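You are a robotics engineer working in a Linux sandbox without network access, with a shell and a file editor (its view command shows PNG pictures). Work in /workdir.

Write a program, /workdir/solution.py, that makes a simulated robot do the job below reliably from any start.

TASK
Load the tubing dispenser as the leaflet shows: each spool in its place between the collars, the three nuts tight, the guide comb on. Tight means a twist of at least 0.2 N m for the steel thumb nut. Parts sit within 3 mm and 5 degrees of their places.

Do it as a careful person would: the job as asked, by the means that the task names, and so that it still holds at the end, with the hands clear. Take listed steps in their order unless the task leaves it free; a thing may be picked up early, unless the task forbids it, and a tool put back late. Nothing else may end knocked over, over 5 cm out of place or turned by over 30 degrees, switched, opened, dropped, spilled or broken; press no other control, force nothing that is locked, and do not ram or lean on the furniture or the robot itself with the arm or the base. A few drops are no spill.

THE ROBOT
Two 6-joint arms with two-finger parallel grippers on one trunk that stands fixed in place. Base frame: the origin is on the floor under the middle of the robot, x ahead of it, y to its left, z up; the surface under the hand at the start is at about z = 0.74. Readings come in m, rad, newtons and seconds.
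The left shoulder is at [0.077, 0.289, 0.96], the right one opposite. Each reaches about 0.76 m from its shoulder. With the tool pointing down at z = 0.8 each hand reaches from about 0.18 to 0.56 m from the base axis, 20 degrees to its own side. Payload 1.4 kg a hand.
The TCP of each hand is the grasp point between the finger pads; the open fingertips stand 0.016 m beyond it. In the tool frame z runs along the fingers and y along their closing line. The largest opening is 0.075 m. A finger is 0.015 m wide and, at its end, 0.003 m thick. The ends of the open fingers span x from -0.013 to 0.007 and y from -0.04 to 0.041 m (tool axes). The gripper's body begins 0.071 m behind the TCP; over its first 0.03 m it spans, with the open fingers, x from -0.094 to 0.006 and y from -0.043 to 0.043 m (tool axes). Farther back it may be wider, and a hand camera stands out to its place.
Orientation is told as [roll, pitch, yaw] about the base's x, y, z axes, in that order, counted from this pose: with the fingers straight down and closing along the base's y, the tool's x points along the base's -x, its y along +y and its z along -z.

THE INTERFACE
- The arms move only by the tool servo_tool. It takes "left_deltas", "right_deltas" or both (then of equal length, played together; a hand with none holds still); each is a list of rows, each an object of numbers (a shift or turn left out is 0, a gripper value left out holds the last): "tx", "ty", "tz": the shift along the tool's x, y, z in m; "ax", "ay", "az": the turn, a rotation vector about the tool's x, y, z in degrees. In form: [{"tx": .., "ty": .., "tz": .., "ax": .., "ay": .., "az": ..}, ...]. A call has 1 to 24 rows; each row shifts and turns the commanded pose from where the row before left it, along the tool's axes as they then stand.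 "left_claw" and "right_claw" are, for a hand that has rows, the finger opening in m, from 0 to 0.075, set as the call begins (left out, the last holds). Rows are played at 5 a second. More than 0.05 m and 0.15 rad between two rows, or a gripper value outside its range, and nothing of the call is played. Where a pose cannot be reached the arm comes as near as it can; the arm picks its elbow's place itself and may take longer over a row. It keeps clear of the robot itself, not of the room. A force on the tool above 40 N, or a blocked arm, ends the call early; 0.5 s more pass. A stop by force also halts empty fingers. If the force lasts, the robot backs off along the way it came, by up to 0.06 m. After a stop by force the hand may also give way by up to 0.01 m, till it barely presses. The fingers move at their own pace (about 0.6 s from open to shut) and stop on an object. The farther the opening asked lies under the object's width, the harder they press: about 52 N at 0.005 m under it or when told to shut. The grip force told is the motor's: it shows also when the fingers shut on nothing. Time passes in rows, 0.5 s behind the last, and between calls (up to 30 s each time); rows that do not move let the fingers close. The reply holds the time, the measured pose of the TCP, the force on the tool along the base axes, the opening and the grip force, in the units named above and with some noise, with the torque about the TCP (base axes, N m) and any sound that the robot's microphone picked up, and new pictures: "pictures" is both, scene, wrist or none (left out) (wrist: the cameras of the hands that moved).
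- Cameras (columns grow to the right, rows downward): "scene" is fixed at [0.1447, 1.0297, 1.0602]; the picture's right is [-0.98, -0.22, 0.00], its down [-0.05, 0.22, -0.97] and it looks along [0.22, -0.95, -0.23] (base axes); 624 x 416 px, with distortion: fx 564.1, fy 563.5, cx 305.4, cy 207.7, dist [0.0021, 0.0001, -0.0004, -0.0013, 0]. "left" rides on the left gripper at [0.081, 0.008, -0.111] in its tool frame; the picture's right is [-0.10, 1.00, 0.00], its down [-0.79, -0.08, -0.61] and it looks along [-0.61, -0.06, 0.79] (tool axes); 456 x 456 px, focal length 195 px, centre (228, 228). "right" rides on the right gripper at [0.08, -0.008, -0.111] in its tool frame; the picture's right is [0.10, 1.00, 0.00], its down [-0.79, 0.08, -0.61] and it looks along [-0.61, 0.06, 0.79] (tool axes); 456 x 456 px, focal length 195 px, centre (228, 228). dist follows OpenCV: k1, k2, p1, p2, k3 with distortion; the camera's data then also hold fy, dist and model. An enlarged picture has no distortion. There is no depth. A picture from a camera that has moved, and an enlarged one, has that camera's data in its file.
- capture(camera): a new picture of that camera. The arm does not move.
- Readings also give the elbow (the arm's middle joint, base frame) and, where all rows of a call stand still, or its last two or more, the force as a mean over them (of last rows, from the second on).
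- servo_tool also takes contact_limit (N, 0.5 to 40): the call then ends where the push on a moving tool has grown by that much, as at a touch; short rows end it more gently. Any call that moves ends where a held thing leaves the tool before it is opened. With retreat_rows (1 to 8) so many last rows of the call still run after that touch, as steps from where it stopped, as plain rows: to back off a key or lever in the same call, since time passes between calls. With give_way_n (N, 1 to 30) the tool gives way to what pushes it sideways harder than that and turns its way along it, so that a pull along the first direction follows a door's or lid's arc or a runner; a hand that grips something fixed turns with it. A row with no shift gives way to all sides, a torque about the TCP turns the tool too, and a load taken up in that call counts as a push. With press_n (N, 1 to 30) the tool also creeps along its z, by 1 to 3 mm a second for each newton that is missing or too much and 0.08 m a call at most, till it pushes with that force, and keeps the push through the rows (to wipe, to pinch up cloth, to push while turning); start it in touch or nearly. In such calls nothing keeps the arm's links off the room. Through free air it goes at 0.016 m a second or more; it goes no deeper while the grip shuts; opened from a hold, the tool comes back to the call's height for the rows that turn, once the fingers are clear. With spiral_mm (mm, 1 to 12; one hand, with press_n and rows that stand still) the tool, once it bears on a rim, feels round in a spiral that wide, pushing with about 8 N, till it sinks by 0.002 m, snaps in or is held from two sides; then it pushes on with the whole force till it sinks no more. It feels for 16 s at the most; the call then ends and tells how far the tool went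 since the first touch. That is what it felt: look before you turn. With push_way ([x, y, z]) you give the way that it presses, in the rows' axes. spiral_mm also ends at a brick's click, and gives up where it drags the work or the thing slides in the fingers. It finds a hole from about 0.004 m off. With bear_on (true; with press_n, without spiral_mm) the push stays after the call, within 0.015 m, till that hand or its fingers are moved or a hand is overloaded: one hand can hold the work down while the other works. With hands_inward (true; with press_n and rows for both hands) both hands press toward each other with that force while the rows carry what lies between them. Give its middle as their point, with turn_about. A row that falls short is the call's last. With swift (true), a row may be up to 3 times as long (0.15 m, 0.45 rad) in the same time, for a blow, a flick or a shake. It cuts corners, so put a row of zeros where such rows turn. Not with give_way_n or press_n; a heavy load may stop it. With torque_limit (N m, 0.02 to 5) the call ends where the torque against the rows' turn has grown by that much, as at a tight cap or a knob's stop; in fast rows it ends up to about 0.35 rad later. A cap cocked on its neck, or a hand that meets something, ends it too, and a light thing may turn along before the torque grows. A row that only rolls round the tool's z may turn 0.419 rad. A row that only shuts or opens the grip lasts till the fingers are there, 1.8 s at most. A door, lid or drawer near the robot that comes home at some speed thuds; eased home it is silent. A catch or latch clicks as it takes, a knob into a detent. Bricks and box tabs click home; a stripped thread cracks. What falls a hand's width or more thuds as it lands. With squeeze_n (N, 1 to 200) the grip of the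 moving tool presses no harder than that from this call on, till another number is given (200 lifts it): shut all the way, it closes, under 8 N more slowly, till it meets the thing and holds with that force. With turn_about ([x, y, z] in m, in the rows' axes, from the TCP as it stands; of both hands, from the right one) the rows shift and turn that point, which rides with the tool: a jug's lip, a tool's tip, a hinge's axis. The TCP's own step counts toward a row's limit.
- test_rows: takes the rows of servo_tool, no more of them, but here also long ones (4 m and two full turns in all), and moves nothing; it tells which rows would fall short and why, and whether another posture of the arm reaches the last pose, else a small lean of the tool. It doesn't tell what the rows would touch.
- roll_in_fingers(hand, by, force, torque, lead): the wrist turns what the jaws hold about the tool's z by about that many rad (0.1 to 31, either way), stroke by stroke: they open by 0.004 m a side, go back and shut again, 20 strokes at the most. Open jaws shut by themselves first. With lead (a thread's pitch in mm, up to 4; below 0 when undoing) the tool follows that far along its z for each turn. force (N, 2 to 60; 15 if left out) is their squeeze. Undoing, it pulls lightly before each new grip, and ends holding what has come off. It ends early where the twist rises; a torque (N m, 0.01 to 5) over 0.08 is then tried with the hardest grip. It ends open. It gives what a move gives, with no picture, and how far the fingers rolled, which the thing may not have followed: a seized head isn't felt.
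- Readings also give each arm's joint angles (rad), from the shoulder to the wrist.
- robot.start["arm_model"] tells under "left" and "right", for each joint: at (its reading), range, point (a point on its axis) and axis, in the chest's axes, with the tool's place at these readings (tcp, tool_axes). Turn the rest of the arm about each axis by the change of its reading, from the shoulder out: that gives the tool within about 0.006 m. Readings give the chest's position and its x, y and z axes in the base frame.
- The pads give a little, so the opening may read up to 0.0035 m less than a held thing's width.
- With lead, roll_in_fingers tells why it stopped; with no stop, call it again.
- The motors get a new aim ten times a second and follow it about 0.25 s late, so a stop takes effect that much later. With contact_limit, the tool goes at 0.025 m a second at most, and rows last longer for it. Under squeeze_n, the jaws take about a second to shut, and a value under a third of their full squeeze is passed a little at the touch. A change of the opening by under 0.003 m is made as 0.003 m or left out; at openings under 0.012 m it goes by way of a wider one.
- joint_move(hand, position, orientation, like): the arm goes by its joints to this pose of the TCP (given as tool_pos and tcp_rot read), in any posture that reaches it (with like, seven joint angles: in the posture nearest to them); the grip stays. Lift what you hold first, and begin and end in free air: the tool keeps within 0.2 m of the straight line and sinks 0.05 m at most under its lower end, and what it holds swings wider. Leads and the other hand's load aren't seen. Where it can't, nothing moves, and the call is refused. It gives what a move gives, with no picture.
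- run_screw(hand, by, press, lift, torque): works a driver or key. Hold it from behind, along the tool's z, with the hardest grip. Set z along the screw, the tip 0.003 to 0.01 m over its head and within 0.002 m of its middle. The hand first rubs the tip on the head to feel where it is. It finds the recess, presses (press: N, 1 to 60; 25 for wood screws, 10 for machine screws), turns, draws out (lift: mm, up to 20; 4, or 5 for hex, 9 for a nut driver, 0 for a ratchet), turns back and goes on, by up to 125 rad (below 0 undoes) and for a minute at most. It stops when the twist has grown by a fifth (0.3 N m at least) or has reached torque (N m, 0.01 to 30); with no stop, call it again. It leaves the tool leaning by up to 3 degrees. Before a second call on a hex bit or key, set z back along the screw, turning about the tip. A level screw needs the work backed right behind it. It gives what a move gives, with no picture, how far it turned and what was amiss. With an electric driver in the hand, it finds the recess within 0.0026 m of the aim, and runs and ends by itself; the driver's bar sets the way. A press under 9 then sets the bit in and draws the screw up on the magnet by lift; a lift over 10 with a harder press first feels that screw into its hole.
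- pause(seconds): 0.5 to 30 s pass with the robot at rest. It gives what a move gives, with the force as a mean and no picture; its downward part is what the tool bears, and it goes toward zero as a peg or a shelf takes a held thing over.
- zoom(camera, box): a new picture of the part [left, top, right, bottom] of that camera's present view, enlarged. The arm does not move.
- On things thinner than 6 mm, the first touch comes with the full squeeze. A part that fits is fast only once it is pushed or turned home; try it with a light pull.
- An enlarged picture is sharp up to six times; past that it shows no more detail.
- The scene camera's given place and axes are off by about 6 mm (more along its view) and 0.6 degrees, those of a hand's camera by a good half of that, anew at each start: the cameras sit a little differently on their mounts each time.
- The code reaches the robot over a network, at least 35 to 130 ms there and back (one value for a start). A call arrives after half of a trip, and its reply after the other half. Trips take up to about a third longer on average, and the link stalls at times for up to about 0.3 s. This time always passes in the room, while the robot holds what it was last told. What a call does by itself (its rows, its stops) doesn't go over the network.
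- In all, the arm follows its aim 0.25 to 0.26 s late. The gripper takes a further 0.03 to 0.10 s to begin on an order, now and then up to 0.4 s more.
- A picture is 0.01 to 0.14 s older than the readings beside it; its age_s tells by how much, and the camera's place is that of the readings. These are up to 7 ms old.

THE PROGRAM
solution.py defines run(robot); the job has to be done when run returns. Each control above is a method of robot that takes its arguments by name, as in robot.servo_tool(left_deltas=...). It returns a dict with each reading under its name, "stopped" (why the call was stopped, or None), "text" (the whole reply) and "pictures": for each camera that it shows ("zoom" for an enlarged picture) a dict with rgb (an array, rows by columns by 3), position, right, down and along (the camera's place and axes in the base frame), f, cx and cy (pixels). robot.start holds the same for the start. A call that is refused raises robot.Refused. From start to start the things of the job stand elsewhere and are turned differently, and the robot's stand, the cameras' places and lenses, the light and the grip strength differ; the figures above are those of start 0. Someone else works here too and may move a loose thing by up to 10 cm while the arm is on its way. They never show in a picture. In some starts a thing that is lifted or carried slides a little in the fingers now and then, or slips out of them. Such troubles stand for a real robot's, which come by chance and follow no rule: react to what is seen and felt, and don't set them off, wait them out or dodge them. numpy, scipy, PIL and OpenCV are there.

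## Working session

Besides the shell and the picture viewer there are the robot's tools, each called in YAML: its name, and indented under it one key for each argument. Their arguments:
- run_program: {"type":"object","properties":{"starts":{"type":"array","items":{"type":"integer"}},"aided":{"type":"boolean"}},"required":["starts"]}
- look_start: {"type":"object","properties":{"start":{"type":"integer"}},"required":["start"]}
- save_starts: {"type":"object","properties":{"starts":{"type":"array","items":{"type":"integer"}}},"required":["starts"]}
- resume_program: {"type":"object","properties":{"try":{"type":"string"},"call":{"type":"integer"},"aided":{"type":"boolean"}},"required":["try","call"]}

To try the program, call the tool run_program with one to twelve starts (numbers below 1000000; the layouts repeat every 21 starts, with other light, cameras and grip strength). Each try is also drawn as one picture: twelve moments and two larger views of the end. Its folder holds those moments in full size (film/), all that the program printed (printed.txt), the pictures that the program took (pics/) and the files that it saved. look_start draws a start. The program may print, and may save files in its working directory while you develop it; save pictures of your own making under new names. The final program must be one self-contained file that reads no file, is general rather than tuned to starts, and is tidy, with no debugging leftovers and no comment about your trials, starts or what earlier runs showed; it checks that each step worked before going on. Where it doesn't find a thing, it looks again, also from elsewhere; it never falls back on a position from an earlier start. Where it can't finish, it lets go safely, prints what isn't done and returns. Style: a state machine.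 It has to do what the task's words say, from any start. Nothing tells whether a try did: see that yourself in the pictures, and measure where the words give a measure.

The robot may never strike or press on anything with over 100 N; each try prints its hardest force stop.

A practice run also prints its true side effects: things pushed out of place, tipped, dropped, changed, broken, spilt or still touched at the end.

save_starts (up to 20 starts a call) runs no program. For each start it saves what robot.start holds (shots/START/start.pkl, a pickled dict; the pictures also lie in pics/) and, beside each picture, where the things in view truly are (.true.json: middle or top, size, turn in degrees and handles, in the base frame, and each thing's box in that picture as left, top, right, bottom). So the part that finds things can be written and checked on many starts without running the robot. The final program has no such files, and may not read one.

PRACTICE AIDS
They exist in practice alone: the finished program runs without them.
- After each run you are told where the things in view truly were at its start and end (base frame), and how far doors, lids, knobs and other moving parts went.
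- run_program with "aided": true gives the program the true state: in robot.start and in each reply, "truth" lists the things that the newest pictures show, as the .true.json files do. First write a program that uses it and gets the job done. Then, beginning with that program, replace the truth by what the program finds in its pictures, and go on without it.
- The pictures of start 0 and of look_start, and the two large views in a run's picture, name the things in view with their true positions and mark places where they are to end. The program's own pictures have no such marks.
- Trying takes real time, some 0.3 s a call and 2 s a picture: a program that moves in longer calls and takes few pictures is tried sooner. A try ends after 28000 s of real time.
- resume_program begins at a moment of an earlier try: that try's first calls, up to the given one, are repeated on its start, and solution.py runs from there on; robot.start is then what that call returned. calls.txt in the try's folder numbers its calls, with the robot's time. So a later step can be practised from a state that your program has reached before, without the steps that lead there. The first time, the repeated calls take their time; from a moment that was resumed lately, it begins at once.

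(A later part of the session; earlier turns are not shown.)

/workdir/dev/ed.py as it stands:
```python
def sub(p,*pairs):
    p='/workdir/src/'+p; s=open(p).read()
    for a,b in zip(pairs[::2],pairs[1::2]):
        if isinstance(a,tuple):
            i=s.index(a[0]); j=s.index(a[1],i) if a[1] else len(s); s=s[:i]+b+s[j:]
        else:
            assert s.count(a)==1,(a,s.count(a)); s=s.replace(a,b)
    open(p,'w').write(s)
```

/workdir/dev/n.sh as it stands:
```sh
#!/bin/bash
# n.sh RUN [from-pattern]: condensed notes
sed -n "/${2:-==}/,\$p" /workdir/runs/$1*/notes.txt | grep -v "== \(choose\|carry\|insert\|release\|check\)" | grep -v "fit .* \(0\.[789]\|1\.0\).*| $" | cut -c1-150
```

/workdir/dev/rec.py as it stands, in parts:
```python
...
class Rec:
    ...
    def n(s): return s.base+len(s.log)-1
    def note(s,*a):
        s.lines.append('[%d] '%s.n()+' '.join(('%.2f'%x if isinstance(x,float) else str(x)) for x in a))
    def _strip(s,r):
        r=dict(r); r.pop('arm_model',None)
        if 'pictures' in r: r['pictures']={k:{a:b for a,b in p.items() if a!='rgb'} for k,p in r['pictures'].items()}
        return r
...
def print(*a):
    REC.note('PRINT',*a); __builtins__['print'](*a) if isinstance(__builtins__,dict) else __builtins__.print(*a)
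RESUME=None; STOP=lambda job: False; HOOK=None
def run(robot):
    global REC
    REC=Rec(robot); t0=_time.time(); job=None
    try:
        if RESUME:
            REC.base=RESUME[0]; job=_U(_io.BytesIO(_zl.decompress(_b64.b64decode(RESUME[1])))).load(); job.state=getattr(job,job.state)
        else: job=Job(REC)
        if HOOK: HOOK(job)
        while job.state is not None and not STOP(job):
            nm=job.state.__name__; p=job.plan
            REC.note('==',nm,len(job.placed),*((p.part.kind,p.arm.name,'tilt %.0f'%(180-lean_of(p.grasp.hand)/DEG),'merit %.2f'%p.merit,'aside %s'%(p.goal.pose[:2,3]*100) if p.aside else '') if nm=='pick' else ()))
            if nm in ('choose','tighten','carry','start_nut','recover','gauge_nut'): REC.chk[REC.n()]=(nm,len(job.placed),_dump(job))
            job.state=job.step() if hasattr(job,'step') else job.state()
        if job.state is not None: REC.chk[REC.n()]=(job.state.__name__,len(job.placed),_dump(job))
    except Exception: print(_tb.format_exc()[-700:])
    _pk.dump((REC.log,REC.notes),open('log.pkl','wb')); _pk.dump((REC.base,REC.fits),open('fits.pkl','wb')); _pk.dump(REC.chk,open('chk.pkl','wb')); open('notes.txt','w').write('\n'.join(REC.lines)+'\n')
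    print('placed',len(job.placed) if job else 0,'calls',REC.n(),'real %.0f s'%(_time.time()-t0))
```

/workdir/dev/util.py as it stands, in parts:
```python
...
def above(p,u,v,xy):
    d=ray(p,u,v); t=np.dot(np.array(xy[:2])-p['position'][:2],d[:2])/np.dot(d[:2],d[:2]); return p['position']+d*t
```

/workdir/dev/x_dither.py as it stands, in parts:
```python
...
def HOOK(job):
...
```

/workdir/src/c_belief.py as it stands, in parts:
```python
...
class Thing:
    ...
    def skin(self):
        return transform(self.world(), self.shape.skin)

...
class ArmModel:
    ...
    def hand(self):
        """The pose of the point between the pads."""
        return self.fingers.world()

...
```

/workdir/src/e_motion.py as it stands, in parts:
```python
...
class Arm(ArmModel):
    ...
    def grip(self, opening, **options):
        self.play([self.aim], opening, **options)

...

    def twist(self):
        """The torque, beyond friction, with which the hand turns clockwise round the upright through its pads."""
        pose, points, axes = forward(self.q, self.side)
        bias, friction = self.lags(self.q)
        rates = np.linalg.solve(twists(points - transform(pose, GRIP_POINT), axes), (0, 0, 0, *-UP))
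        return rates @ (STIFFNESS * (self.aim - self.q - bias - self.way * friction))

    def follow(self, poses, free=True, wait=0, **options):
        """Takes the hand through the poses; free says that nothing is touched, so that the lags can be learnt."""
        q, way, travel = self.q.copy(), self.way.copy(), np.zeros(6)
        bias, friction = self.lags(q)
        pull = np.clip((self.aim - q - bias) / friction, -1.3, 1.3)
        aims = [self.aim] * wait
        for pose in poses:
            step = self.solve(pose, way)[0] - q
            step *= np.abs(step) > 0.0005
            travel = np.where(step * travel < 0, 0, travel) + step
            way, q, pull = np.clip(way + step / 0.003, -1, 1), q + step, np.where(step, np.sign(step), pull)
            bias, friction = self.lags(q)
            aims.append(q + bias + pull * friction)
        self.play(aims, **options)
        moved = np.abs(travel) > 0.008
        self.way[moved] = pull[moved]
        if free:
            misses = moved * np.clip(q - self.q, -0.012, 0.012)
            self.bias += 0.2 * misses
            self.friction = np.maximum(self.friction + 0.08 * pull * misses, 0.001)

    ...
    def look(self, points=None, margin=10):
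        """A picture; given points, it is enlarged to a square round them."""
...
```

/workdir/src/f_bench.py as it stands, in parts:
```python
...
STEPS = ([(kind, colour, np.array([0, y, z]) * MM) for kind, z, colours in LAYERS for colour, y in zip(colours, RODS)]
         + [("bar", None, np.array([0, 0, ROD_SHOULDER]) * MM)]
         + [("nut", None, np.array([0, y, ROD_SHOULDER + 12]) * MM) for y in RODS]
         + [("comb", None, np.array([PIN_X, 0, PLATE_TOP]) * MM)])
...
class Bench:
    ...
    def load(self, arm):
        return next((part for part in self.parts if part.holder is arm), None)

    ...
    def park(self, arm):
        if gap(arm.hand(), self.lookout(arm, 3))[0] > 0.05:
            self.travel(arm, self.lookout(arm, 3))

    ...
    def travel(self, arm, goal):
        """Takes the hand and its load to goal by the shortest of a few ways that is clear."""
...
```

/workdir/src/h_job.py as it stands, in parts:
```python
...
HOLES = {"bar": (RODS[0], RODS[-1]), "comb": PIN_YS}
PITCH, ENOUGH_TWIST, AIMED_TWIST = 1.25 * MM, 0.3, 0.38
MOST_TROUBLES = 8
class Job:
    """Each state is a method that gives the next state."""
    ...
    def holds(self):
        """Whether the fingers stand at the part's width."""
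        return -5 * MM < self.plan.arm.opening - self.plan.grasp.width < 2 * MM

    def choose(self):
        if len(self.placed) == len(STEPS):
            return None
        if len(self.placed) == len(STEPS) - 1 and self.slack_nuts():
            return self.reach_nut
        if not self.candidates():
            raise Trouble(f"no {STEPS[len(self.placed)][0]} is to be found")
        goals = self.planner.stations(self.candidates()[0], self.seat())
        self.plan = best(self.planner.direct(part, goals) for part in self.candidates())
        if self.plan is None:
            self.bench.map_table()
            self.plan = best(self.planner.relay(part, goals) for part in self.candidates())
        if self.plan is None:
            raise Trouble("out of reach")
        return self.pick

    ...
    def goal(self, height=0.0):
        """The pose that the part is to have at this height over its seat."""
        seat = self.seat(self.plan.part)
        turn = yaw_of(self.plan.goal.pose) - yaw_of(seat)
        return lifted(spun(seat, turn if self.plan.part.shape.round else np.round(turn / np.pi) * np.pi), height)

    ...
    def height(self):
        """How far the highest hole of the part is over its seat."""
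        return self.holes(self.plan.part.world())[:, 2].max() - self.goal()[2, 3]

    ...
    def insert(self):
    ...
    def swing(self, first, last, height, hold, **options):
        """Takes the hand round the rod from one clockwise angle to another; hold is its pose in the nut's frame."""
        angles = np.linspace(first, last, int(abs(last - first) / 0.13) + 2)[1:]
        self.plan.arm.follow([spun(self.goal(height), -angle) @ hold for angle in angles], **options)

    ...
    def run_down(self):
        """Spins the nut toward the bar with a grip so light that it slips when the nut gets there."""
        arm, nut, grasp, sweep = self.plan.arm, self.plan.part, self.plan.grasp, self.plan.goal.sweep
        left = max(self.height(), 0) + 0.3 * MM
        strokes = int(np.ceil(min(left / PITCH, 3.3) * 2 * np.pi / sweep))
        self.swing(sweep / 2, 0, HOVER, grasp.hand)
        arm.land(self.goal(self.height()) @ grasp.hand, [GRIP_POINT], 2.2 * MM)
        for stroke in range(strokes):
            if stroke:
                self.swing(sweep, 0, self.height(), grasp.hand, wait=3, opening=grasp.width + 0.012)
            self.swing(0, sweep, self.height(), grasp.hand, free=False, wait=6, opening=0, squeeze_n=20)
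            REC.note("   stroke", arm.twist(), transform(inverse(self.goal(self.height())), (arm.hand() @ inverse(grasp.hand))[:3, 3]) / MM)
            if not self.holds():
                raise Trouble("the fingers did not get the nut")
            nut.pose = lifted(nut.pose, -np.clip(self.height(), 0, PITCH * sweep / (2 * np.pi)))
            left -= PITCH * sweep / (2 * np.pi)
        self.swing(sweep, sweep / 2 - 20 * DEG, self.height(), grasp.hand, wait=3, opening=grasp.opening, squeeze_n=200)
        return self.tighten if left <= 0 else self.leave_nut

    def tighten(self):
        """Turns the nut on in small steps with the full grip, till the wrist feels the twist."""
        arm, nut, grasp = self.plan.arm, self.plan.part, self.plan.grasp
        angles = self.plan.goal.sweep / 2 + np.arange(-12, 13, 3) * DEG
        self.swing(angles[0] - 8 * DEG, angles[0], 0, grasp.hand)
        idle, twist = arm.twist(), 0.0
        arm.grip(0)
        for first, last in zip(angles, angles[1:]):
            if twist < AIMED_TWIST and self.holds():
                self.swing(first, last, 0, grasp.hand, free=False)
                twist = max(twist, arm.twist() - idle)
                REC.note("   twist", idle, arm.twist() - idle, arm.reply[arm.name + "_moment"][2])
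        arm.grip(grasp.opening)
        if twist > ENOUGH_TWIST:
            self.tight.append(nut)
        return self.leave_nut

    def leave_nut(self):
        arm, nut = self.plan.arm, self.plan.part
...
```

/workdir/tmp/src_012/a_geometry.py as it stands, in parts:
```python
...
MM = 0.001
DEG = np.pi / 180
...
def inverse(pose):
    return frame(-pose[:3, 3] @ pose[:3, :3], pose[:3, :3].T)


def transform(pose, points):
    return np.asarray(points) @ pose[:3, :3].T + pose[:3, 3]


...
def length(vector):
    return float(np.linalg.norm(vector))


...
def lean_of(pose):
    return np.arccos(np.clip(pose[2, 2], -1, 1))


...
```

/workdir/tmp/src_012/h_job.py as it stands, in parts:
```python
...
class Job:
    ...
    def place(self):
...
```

```bash
cd /workdir; dev/n.sh 026 | cut -c1-220
```

```text
[362] == start_nut 16
[363]    sunk -2.07 [0.9 1.2] [4.0, 1.8, 2.3]
[365]    pulled -2.70 0.82 [-3.7, -6.7, -5.6]
[369] == pick 17 nut right tilt 35 merit 1.15 
[375]    land [3.2 0.5] high [-2.4]
[377]    land [ 0.8 -0.6] high [0.3]
[383]    fit base 0.89/99 | spool 0.00/1 white 0.35/17
[384]    fit nut 0.92/46 | spool 0.00/1
[385]    land [0.2 0.4] high [-3.9]
[387]    land [ 1. -0.] high [-0.5]
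[389]    land [-2.9 -0.8] high [5.8]
[391]    land [-1.3 -0.9] high [3.5]
[393]    land [-1.1 -0.7] high [-1.]
[393] == start_nut 17
[394]    sunk -0.41 [0.1 0.1] [4.8, 3.1, 0.9]
[396]    pulled -1.76 0.96 [-3.3, -3.9, -4.3]
[400] == pick 18 nut right tilt 25 merit 1.25 
[406]    land [ 2.8 -0.6] high [-0.1]
[408]    land [ 0.1 -0.4] high [-0.6]
[413]    fit base 0.70/191 | nut 0.00/1
[415]    land [0.6 0.6] high [0.2]
[417]    land [0.7 0.6] high [-2.]
[419]    land [-0.2 -0.1] high [0.5]
[419] == start_nut 18
[420]    sunk -1.39 [1.  0.1] [5.3, 2.1, 1.8]
[422]    pulled -2.02 0.81 [0.1, -1.4, -2.7]
[426]    fit nut 0.83/61 | bar 0.20/59
[426] == reach_nut 19
[429] == gauge_nut 19
[430]    fit base 0.71/177 | white 0.40/28
[431]    gauge 6.59
[431]    TRUTH [0.49, 0.158, 0.894] yaw -107.0 tilt 0 [0.886, 0.901]    TRUTH [0.49, 0.07, 0.873] yaw -90.0 tilt 0 [0.867, 0.879] left 25.00 120.00
[431] == run_down 19
[433]    land [-1.2  0.6] high [0.7]
[434]    stroke -0.64 [-0.4 -0.8 -2.1]
[436]    stroke -0.37 [-0.5 -1.1 -1. ]
[438]    stroke -1.05 [-0.8 -1.3 -0.1]
[440]    stroke -0.35 [ 0.  -0.4 -0.2]
[442]    stroke 0.18 [-0.3 -1.  -0.4]
[444]    stroke -0.89 [-0.4 -1.  -0.2]
[446]    stroke 0.38 [-0.2 -1.  -0.6]
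[448]    stroke -0.48 [-0.1 -0.7  0.3]
[450]    stroke -1.21 [-0.3 -1.4  0.2]
[452]    stroke -0.72 [-0.8 -1.4  0.2]
[453] == leave_nut 19
[454] == gauge_nut 19
[455]    fit base 0.76/169 | white 0.41/26
[456]    gauge 2.48
[456]    TRUTH [0.49, 0.158, 0.89] yaw 147.0 tilt 0 [0.882, 0.897]    TRUTH [0.49, 0.07, 0.873] yaw -90.0 tilt 0 [0.867, 0.879] left 25.00 120.00
[456] == run_down 19
[458]    land [-0.3  1.3] high [1.1]
[459]    stroke -0.30 [ 0.7  1.  -3.3]
[461]    stroke -0.67 [-0.  -0.4 -0.2]
[463]    stroke -0.64 [-0.4 -1.1 -0.4]
[465]    stroke -1.41 [-0.6 -1.3 -0.1]
[467]    stroke -0.38 [-0.2 -0.7 -0.5]
[469]    stroke -0.54 [-0.3 -0.8  0.3]
[471]    stroke -1.24 [ 0.4  0.2 -0. ]
[472] == tighten 19
[473]    TRUTH [0.49, 0.158, 0.887] yaw 29.0 tilt 0 [0.879, 0.894]    TRUTH [0.49, 0.07, 0.873] yaw -90.0 tilt 0 [0.867, 0.879]
[476]    twist -0.05 0.07 0.06
[477]    twist -0.05 0.11 0.03
[478]    twist -0.05 0.13 0.07
[479]    twist -0.05 0.19 0.05
[480]    twist -0.05 0.07 0.05
[481]    twist -0.05 0.13 0.04
[482]    twist -0.05 -0.02 0.11
[483]    twist -0.05 0.31 0.06
[485]    TRUTH [0.49, 0.158, 0.887] yaw 6.0 tilt 0 [0.879, 0.894]    TRUTH [0.49, 0.07, 0.873] yaw -90.0 tilt 0 [0.867, 0.879]
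[485] == leave_nut 19
[486] == reach_nut 19
[488] == gauge_nut 19
[489]    fit base 0.91/89 | white 0.41/27
[490]    fit nut 0.87/61 | bar 0.29/64
[490]    gauge 6.63
[490]    TRUTH [0.49, 0.158, 0.887] yaw 6.0 tilt 0 [0.879, 0.894]    TRUTH [0.49, 0.07, 0.873] yaw -90.0 tilt 0 [0.867, 0.879] left 25.00 120.00
[490] == run_down 19
[492]    land [ 1.7 -0.8] high [3.2]
[494]    land [ 2.2 -1.6] high [-4.3]
[496]    land [ 1.8 -0.7] high [1.3]
[497]    stroke -1.13 [0.3 0.6 1.1]
[499]    stroke -0.69 [ 1.   0.8 -2.3]
[501]    stroke -1.32 [ 1.4  1.5 -1.3]
[503]    stroke -0.89 [ 0.9  0.5 -2. ]
[505]    stroke -1.24 [ 0.8 -0.3 -2.1]
[507]    stroke -2.26 [ 0.5 -0.8 -2.5]
[509]    stroke -2.68 [ 0.2 -1.  -1.1]
[511]    stroke -3.29 [ 1.2  0.  -1.2]
[513]    stroke -3.28 [ 0.1 -1.7 -1.5]
[515]    stroke -1.92 [ 1.  -0.2 -0.5]
[516] == leave_nut 19
[517] == gauge_nut 19
[519]    fit nut 0.80/61 | bar 0.27/55
[519]    gauge 2.52
[519]    TRUTH [0.49, 0.158, 0.887] yaw 6.0 tilt 0 [0.879, 0.894]    TRUTH [0.49, 0.07, 0.873] yaw -90.0 tilt 0 [0.867, 0.879] left 25.00 120.00
[519] == run_down 19
[521]    land [-0.2  0.2] high [3.9]
[523]    land [-0.  1.] high [1.7]
[524]    stroke -2.66 [ 0.8 -0.4  0.9]
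[526]    stroke -1.91 [1.1 0.2 0.2]
[528]    stroke -1.62 [ 0.6 -1.  -1.1]
[530]    stroke -0.21 [ 0.6 -0.8 -0.8]
[532]    stroke -1.85 [ 1.1 -0.4 -0. ]
[534]    stroke -0.68 [ 1.  -0.3 -0.4]
[536]    stroke -1.33 [ 0.8 -0.2 -0.7]
[537] == tighten 19
[538]    TRUTH [0.49, 0.07, 0.887] yaw 19.0 tilt 0 [0.879, 0.894]    TRUTH [0.49, 0.07, 0.873] yaw -90.0 tilt 0 [0.867, 0.879]
[541]    twist -0.05 0.08 0.08
[542]    twist -0.05 0.21 0.07
[543]    twist -0.05 0.21 0.20
[544]    twist -0.05 0.16 0.15
[545]    twist -0.05 0.21 0.29
[546]    twist -0.05 0.09 0.16
[547]    twist -0.05 0.20 0.15
[548]    twist -0.05 -0.26 0.16
[550]    TRUTH [0.49, 0.158, 0.887] yaw 6.0 tilt 0 [0.879, 0.894]    TRUTH [0.49, 0.07, 0.873] yaw -90.0 tilt 0 [0.867, 0.879]
[550] == leave_nut 19
[551] == gauge_nut 19
[552]    fit base 0.89/91 | white 0.41/27
[553]    fit nut 0.88/61 | bar 0.36/55
[553]    gauge -0.40
[553]    TRUTH [0.49, 0.158, 0.887] yaw 6.0 tilt 0 [0.879, 0.894]    TRUTH [0.49, 0.07, 0.873] yaw -90.0 tilt 0 [0.867, 0.879] left 25.00 120.00
[553] == run_down 19
[555]    land [-0.6  0.9] high [4.6]
[557]    land [ 0.8 -0.5] high [-0.4]
[558]    stroke -1.47 [ 1.7  2.2 -0.1]
[559] == tighten 19
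[560]    TRUTH [0.49, 0.07, 0.887] yaw 5.0 tilt 0 [0.879, 0.894]    TRUTH [0.49, 0.07, 0.873] yaw -90.0 tilt 0 [0.867, 0.879]
[563]    twist 0.11 0.20 0.18
[564]    twist 0.11 0.19 0.41
[565]    twist 0.11 0.25 0.33
[566]    twist 0.11 0.37 0.43
[567]    twist 0.11 0.08 0.54
[568]    twist 0.11 0.29 0.51
[569]    twist 0.11 0.07 0.45
[570]    twist 0.11 -0.07 0.45
[572]    TRUTH [0.49, 0.158, 0.887] yaw 6.0 tilt 0 [0.879, 0.894]    TRUTH [0.49, 0.07, 0.873] yaw -90.0 tilt 0 [0.867, 0.879]
[572] == leave_nut 19
[573] == reach_nut 19
[576] == gauge_nut 19
[577]    fit base 0.70/173 | white 0.42/28
[578]    gauge 6.16
[578]    TRUTH [0.49, -0.018, 0.894] yaw -134.0 tilt 0 [0.886, 0.901]    TRUTH [0.49, 0.07, 0.873] yaw -90.0 tilt 0 [0.867, 0.879] right 25.00 120.00
[578] == run_down 19
[580]    land [-0.4  0.1] high [0.3]
[581]    stroke 0.23 [-0.3 -1.3  0.1]
[583]    stroke -0.45 [-0.7 -1.8 -0.8]
[585]    stroke -0.96 [-0.1 -0.8  0. ]
[587]    stroke 0.65 [-0.5 -1.2 -1.3]
[589]    stroke 0.55 [-0.6 -1.2 -1.3]
[591]    stroke -0.36 [-0.4 -1.8  0.4]
[593]    stroke 0.78 [-0.2 -1.   0.1]
[595]    stroke 1.65 [ 0.  -0.4  0. ]
[597]    stroke 0.35 [-0.4 -0.7 -1.4]
[599]    stroke 0.32 [-0.2 -0.6 -3.1]
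[600] == leave_nut 19
[601] == gauge_nut 19
[602]    fit base 0.68/171 | 
[603]    fit nut 0.92/61 | white 0.33/25
[603]    gauge 1.97
[603]    TRUTH [0.49, -0.018, 0.889] yaw 111.0 tilt 0 [0.882, 0.897]    TRUTH [0.49, 0.07, 0.873] yaw -90.0 tilt 0 [0.867, 0.879] right 25.00 120.00
[603] == run_down 19
[605]    land [1.1 1.3] high [1.4]
[606]    stroke 0.94 [-0.1 -0.6  0.7]
[608]    stroke 0.33 [-0.7 -1.6 -1. ]
[610]    stroke -0.66 [-0.3 -0.7 -2. ]
[612]    stroke 0.97 [-0.5 -0.7 -4. ]
[614]    stroke 1.28 [-0.3 -0.8 -2.5]
[616]    stroke 1.78 [-0.2 -0.4 -1.4]
[617] == tighten 19
[618]    TRUTH [0.49, -0.018, 0.887] yaw 111.0 tilt 0 [0.879, 0.894]    TRUTH [0.49, 0.07, 0.873] yaw -90.0 tilt 0 [0.867, 0.879]
[621]    twist -0.29 0.64 0.07
[623]    TRUTH [0.49, -0.018, 0.887] yaw 108.0 tilt 0 [0.879, 0.894]    TRUTH [0.49, 0.07, 0.873] yaw -90.0 tilt 0 [0.867, 0.879]
[623] == leave_nut 19
[626]    fit  | spool 0.20/25
[628]    fit base 0.63/184 | white 0.37/29
[630]    fit base 0.44/97 | 
[632]    fit base 0.78/181 | white 0.39/35
[634]    fit base 0.81/190 | white 0.35/31
[636]    fit base 0.45/114 | 
[636] == pick 19 comb left tilt 10 merit 1.08 aside [34.  2.]
[641]    fit comb 0.88/281 | base 0.36/11
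[642]    land [ 2.7 -1.8] high [-1.3]
[644]    land [ 2.3 -2.1] high [-1.5]
[646]    land [ 1.5 -2.7] high [-0.9]
[648]    land [ 0.4 -0.8] high [-0.2]
[651] == set_aside 19
[654]    fit comb 0.90/263 | brass 0.00/3 brass 0.00/6
[658]    fit comb 0.90/287 | brass 0.00/1
[658] == pick 19 comb left tilt 40 merit 0.89 
[663]    fit comb 0.91/280 | space 0.00/3
[664]    land [ 1.2 -1. ] high [-1.4]
[669]    fit base 0.48/153 | 
[671]    land [ 0.8 -0.5  2.1 -0.5] high [-1.3 -1.4]
[673]    land [ 1.3 -0.5  1.3 -0.5] high [-1.6 -2.1]
[675]    land [ 1.  -0.7  1.4 -0.8] high [-1.6 -1.9]
[677]    land [-0.1 -0.3 -1.4 -0.3] high [-0.8 -0.9]
[679]    land [-0.2  0.   0.6  0. ] high [-0.3 -0.5]
[680]    sunk -10.82 [-0.6  0.2  0.3  0.2] [0.6, -0.2, 0.1]
[681]    low 0.00 0.25 [-2.3, 0.5, -0.1]
[684]    fit comb 0.85/240 | brass 0.00/1
```

```bash
cd /workdir; python3 - <<'E'
import pickle,numpy as np
np.set_printoptions(precision=2,suppress=True,linewidth=200)
log,_=pickle.load(open('runs/024_start13/log.pkl','rb'))
print([l for l in log[434-418][2]['text'].split('\n') if 'left' in l or 'mean' in l]); print(log[434-418][2].keys())
log,_=pickle.load(open('runs/026_start13/log.pkl','rb'))
for name,rng in (('left',range(434,453,2)),('left',range(459,472,2)),('left',range(497,516,2)),('right',range(581,600,2)),('right',range(606,617,2)),('left',range(474,485)),('left',range(539,550)),('left',range(561,572)),('right',range(619,623))):
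    print(name,np.array([log[c-362][2][name+'_moment'][2] for c in rng]))
E
```

```text
['left_tool_pos: [0.4864, 0.1642, 0.8974]', 'left_tcp_rot: [-0.049, -0.354, -0.171]', 'left_force: [2.9, -1.3, 0.1]', 'left_mean force: [2.64, -1.1, 0.04]', 'left_moment: [-0.01, 0.06, 0.3]', 'left_opening: 0.0241', 'left_grip_force: 52.6', 'left_joint angles: [0.295, 0.545, 0.0, 1.459, 0.78, 1.564, 0.115]', 'left_elbow: [0.21, 0.2549, 1.1861]', 'right_mean force: [0.15, 0.02, 0.12]', "left joints allow a turn about the tool's z of: [2.094, -1.92]"]
dict_keys(['stopped', 'text', 'clock', 'left_tool_pos', 'left_tcp_rot', 'left_force', 'left_mean force', 'left_moment', 'left_opening', 'left_grip_force', 'left_joint angles', 'left_elbow', 'right_tool_pos', 'right_tcp_rot', 'right_force', 'right_mean force', 'right_moment', 'right_opening', 'right_grip_force', 'right_joint angles', 'right_elbow', "left joints allow a turn about the tool's z of", 'chest position', 'chest axes', 'truth', 'pictures'])
left [ 0.05  0.07 -0.01 -0.01  0.12  0.03  0.11  0.07  0.03  0.06]
left [ 0.04  0.04  0.05  0.03  0.04 -0.01  0.06]
left [0.02 0.02 0.   0.05 0.04 0.08 0.03 0.07 0.07 0.07]
right [0.04 0.06 0.03 0.07 0.06 0.04 0.06 0.06 0.07 0.08]
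right [0.05 0.06 0.04 0.07 0.06 0.08]
left [ 0.04 -0.02  0.06  0.03  0.07  0.05  0.05  0.04  0.11  0.06  0.02]
left [0.03 0.   0.08 0.07 0.2  0.15 0.29 0.16 0.15 0.16 0.08]
left [0.03 0.09 0.18 0.41 0.33 0.43 0.54 0.51 0.45 0.45 0.06]
right [ 0.05 -0.01  0.07  0.01]
```

View /workdir/runs/026_start13/film.png

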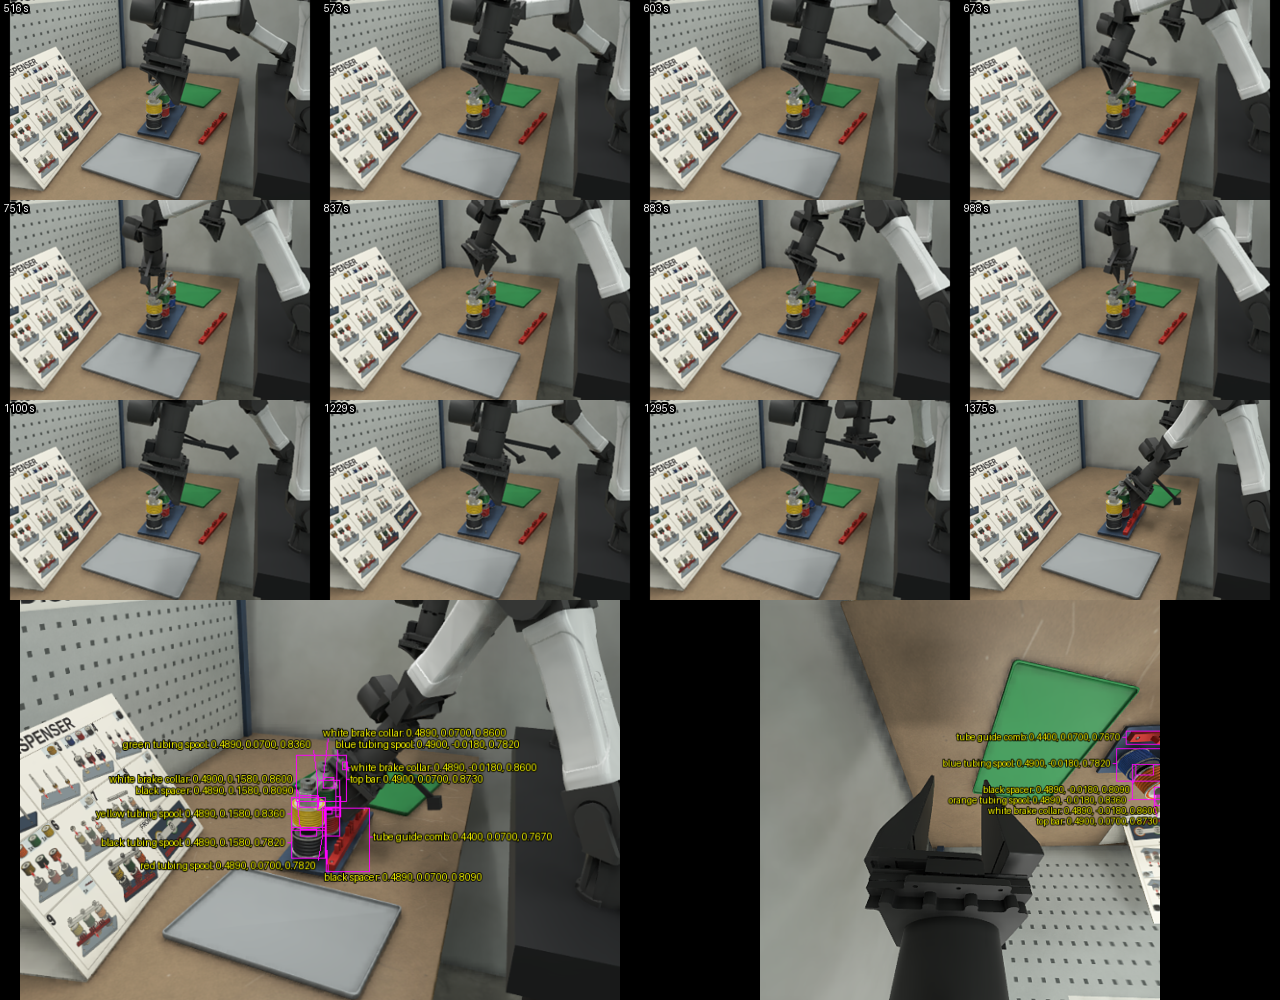

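```bash
cd /workdir; python3 - <<'E'
import sys; sys.path.insert(0,'dev')
from ed import sub
sub('e_motion.py',('    def twist(self','    def follow(self'),'''    def twist(self):
        """The torque with which the hand turns what it holds clockwise, as seen from above."""
        return self.reply[self.name + "_moment"][2]

''',
'''        moved = np.abs(travel) > 0.008
''','''        REC.notes.append((REC.n(), self.name, q.copy(), self.q.copy(), self.aim.copy(), pull.copy(), travel.copy(), free, bias, friction, self.opening, REC.load(self), REC.state))
        moved = np.abs(travel) > 0.008
''')
sub('h_job.py',
 'PITCH, ENOUGH_TWIST, AIMED_TWIST = 1.25 * MM, 0.3, 0.38','PITCH, ENOUGH_TWIST, AIMED_TWIST = 1.25 * MM, 0.33, 0.38',
 'left = max(self.height(), 0) + 0.3 * MM','left = max(self.height() + 1.2 * MM, 0.5 * MM)',
 'min(left / PITCH, 3.3)','min(left / PITCH, 3.6)',
 '''            REC.note("   stroke", arm.twist(), transform(inverse(self.goal(self.height())), (arm.hand() @ inverse(grasp.hand))[:3, 3]) / MM)
''','''            REC.note("   stroke", arm.twist(), transform(inverse(self.goal(self.height())), (arm.hand() @ inverse(grasp.hand))[:3, 3]) / MM)
''',
 ('        idle, twist = arm.twist(), 0.0','        return self.leave_nut\n\n    def leave_nut'),'''        REC.note("   at", transform(inverse(self.goal()), (arm.hand() @ inverse(grasp.hand))[:3, 3]) / MM)
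        twists = [0.0, 0.0]
        arm.grip(0)
        for first, last in zip(angles, angles[1:]):
            if sorted(twists)[-2] < AIMED_TWIST and self.holds():
                self.swing(first, last, 0, grasp.hand, free=False)
                twists.append(arm.twist())
        REC.note("   twists", twists[2:])
        arm.grip(grasp.opening)
        if sorted(twists)[-2] > ENOUGH_TWIST:
            self.tight.append(nut)
''',
 '''        if len(self.placed) == len(STEPS):
            return None
''','''        if len(self.placed) == len(STEPS):
            return self.finish
''',
 '''

def run(robot)''','''
    def finish(self):
        for arm in self.bench.arms:
            self.bench.park(arm)
        print("The dispenser is loaded.")


def run(robot)''')
sub('../dev/rec.py',"    def _strip(s,r):","    def load(s,arm): p=s.job.bench.load(arm); return p and p.kind\n    def _strip(s,r):",
 "        if HOOK: HOOK(job)\n","        REC.job=job\n        if HOOK: HOOK(job)\n",
 "nm=job.state.__name__; p=job.plan","nm=REC.state=job.state.__name__; p=job.plan",
 "    print('placed',len(job.placed) if job else 0,","    print('placed',len(job.placed) if job else 0,'tight',len(job.tight),")
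E
cat > dev/x.py <<'E'
MOST_TROUBLES=3
def tn(job,k='nut'):
    p=job.plan.part.place()
    c=[t for t in (REC.truth or []) if k in t['name']]
    if not c: return ''
    t=min(c,key=lambda t:length(np.array(t['centre'])-p)); return '   TRUTH %s yaw %s tilt %s %s'%(t['centre'],t['yaw'],t['tilt'],t['foot_top_z'])
_t=Job.tighten; _g=Job.gauge_nut
def tighten(self):
    self.plan.arm.look(self.plan.part.skin()); REC.note(tn(self),tn(self,'bar')); r=_t(self); self.plan.arm.look(self.plan.part.skin()); REC.note(tn(self),tn(self,'bar')); return r
def gauge_nut(self):
    r=_g(self); REC.note(tn(self),tn(self,'bar'),self.plan.arm.name,180-lean_of(self.plan.grasp.hand)/DEG,self.plan.goal.sweep/DEG); return r
Job.tighten=tighten; Job.gauge_nut=gauge_nut
E
dev/build.sh dev/rec.py dev/x.py
```

```text
1694 solution.py
```

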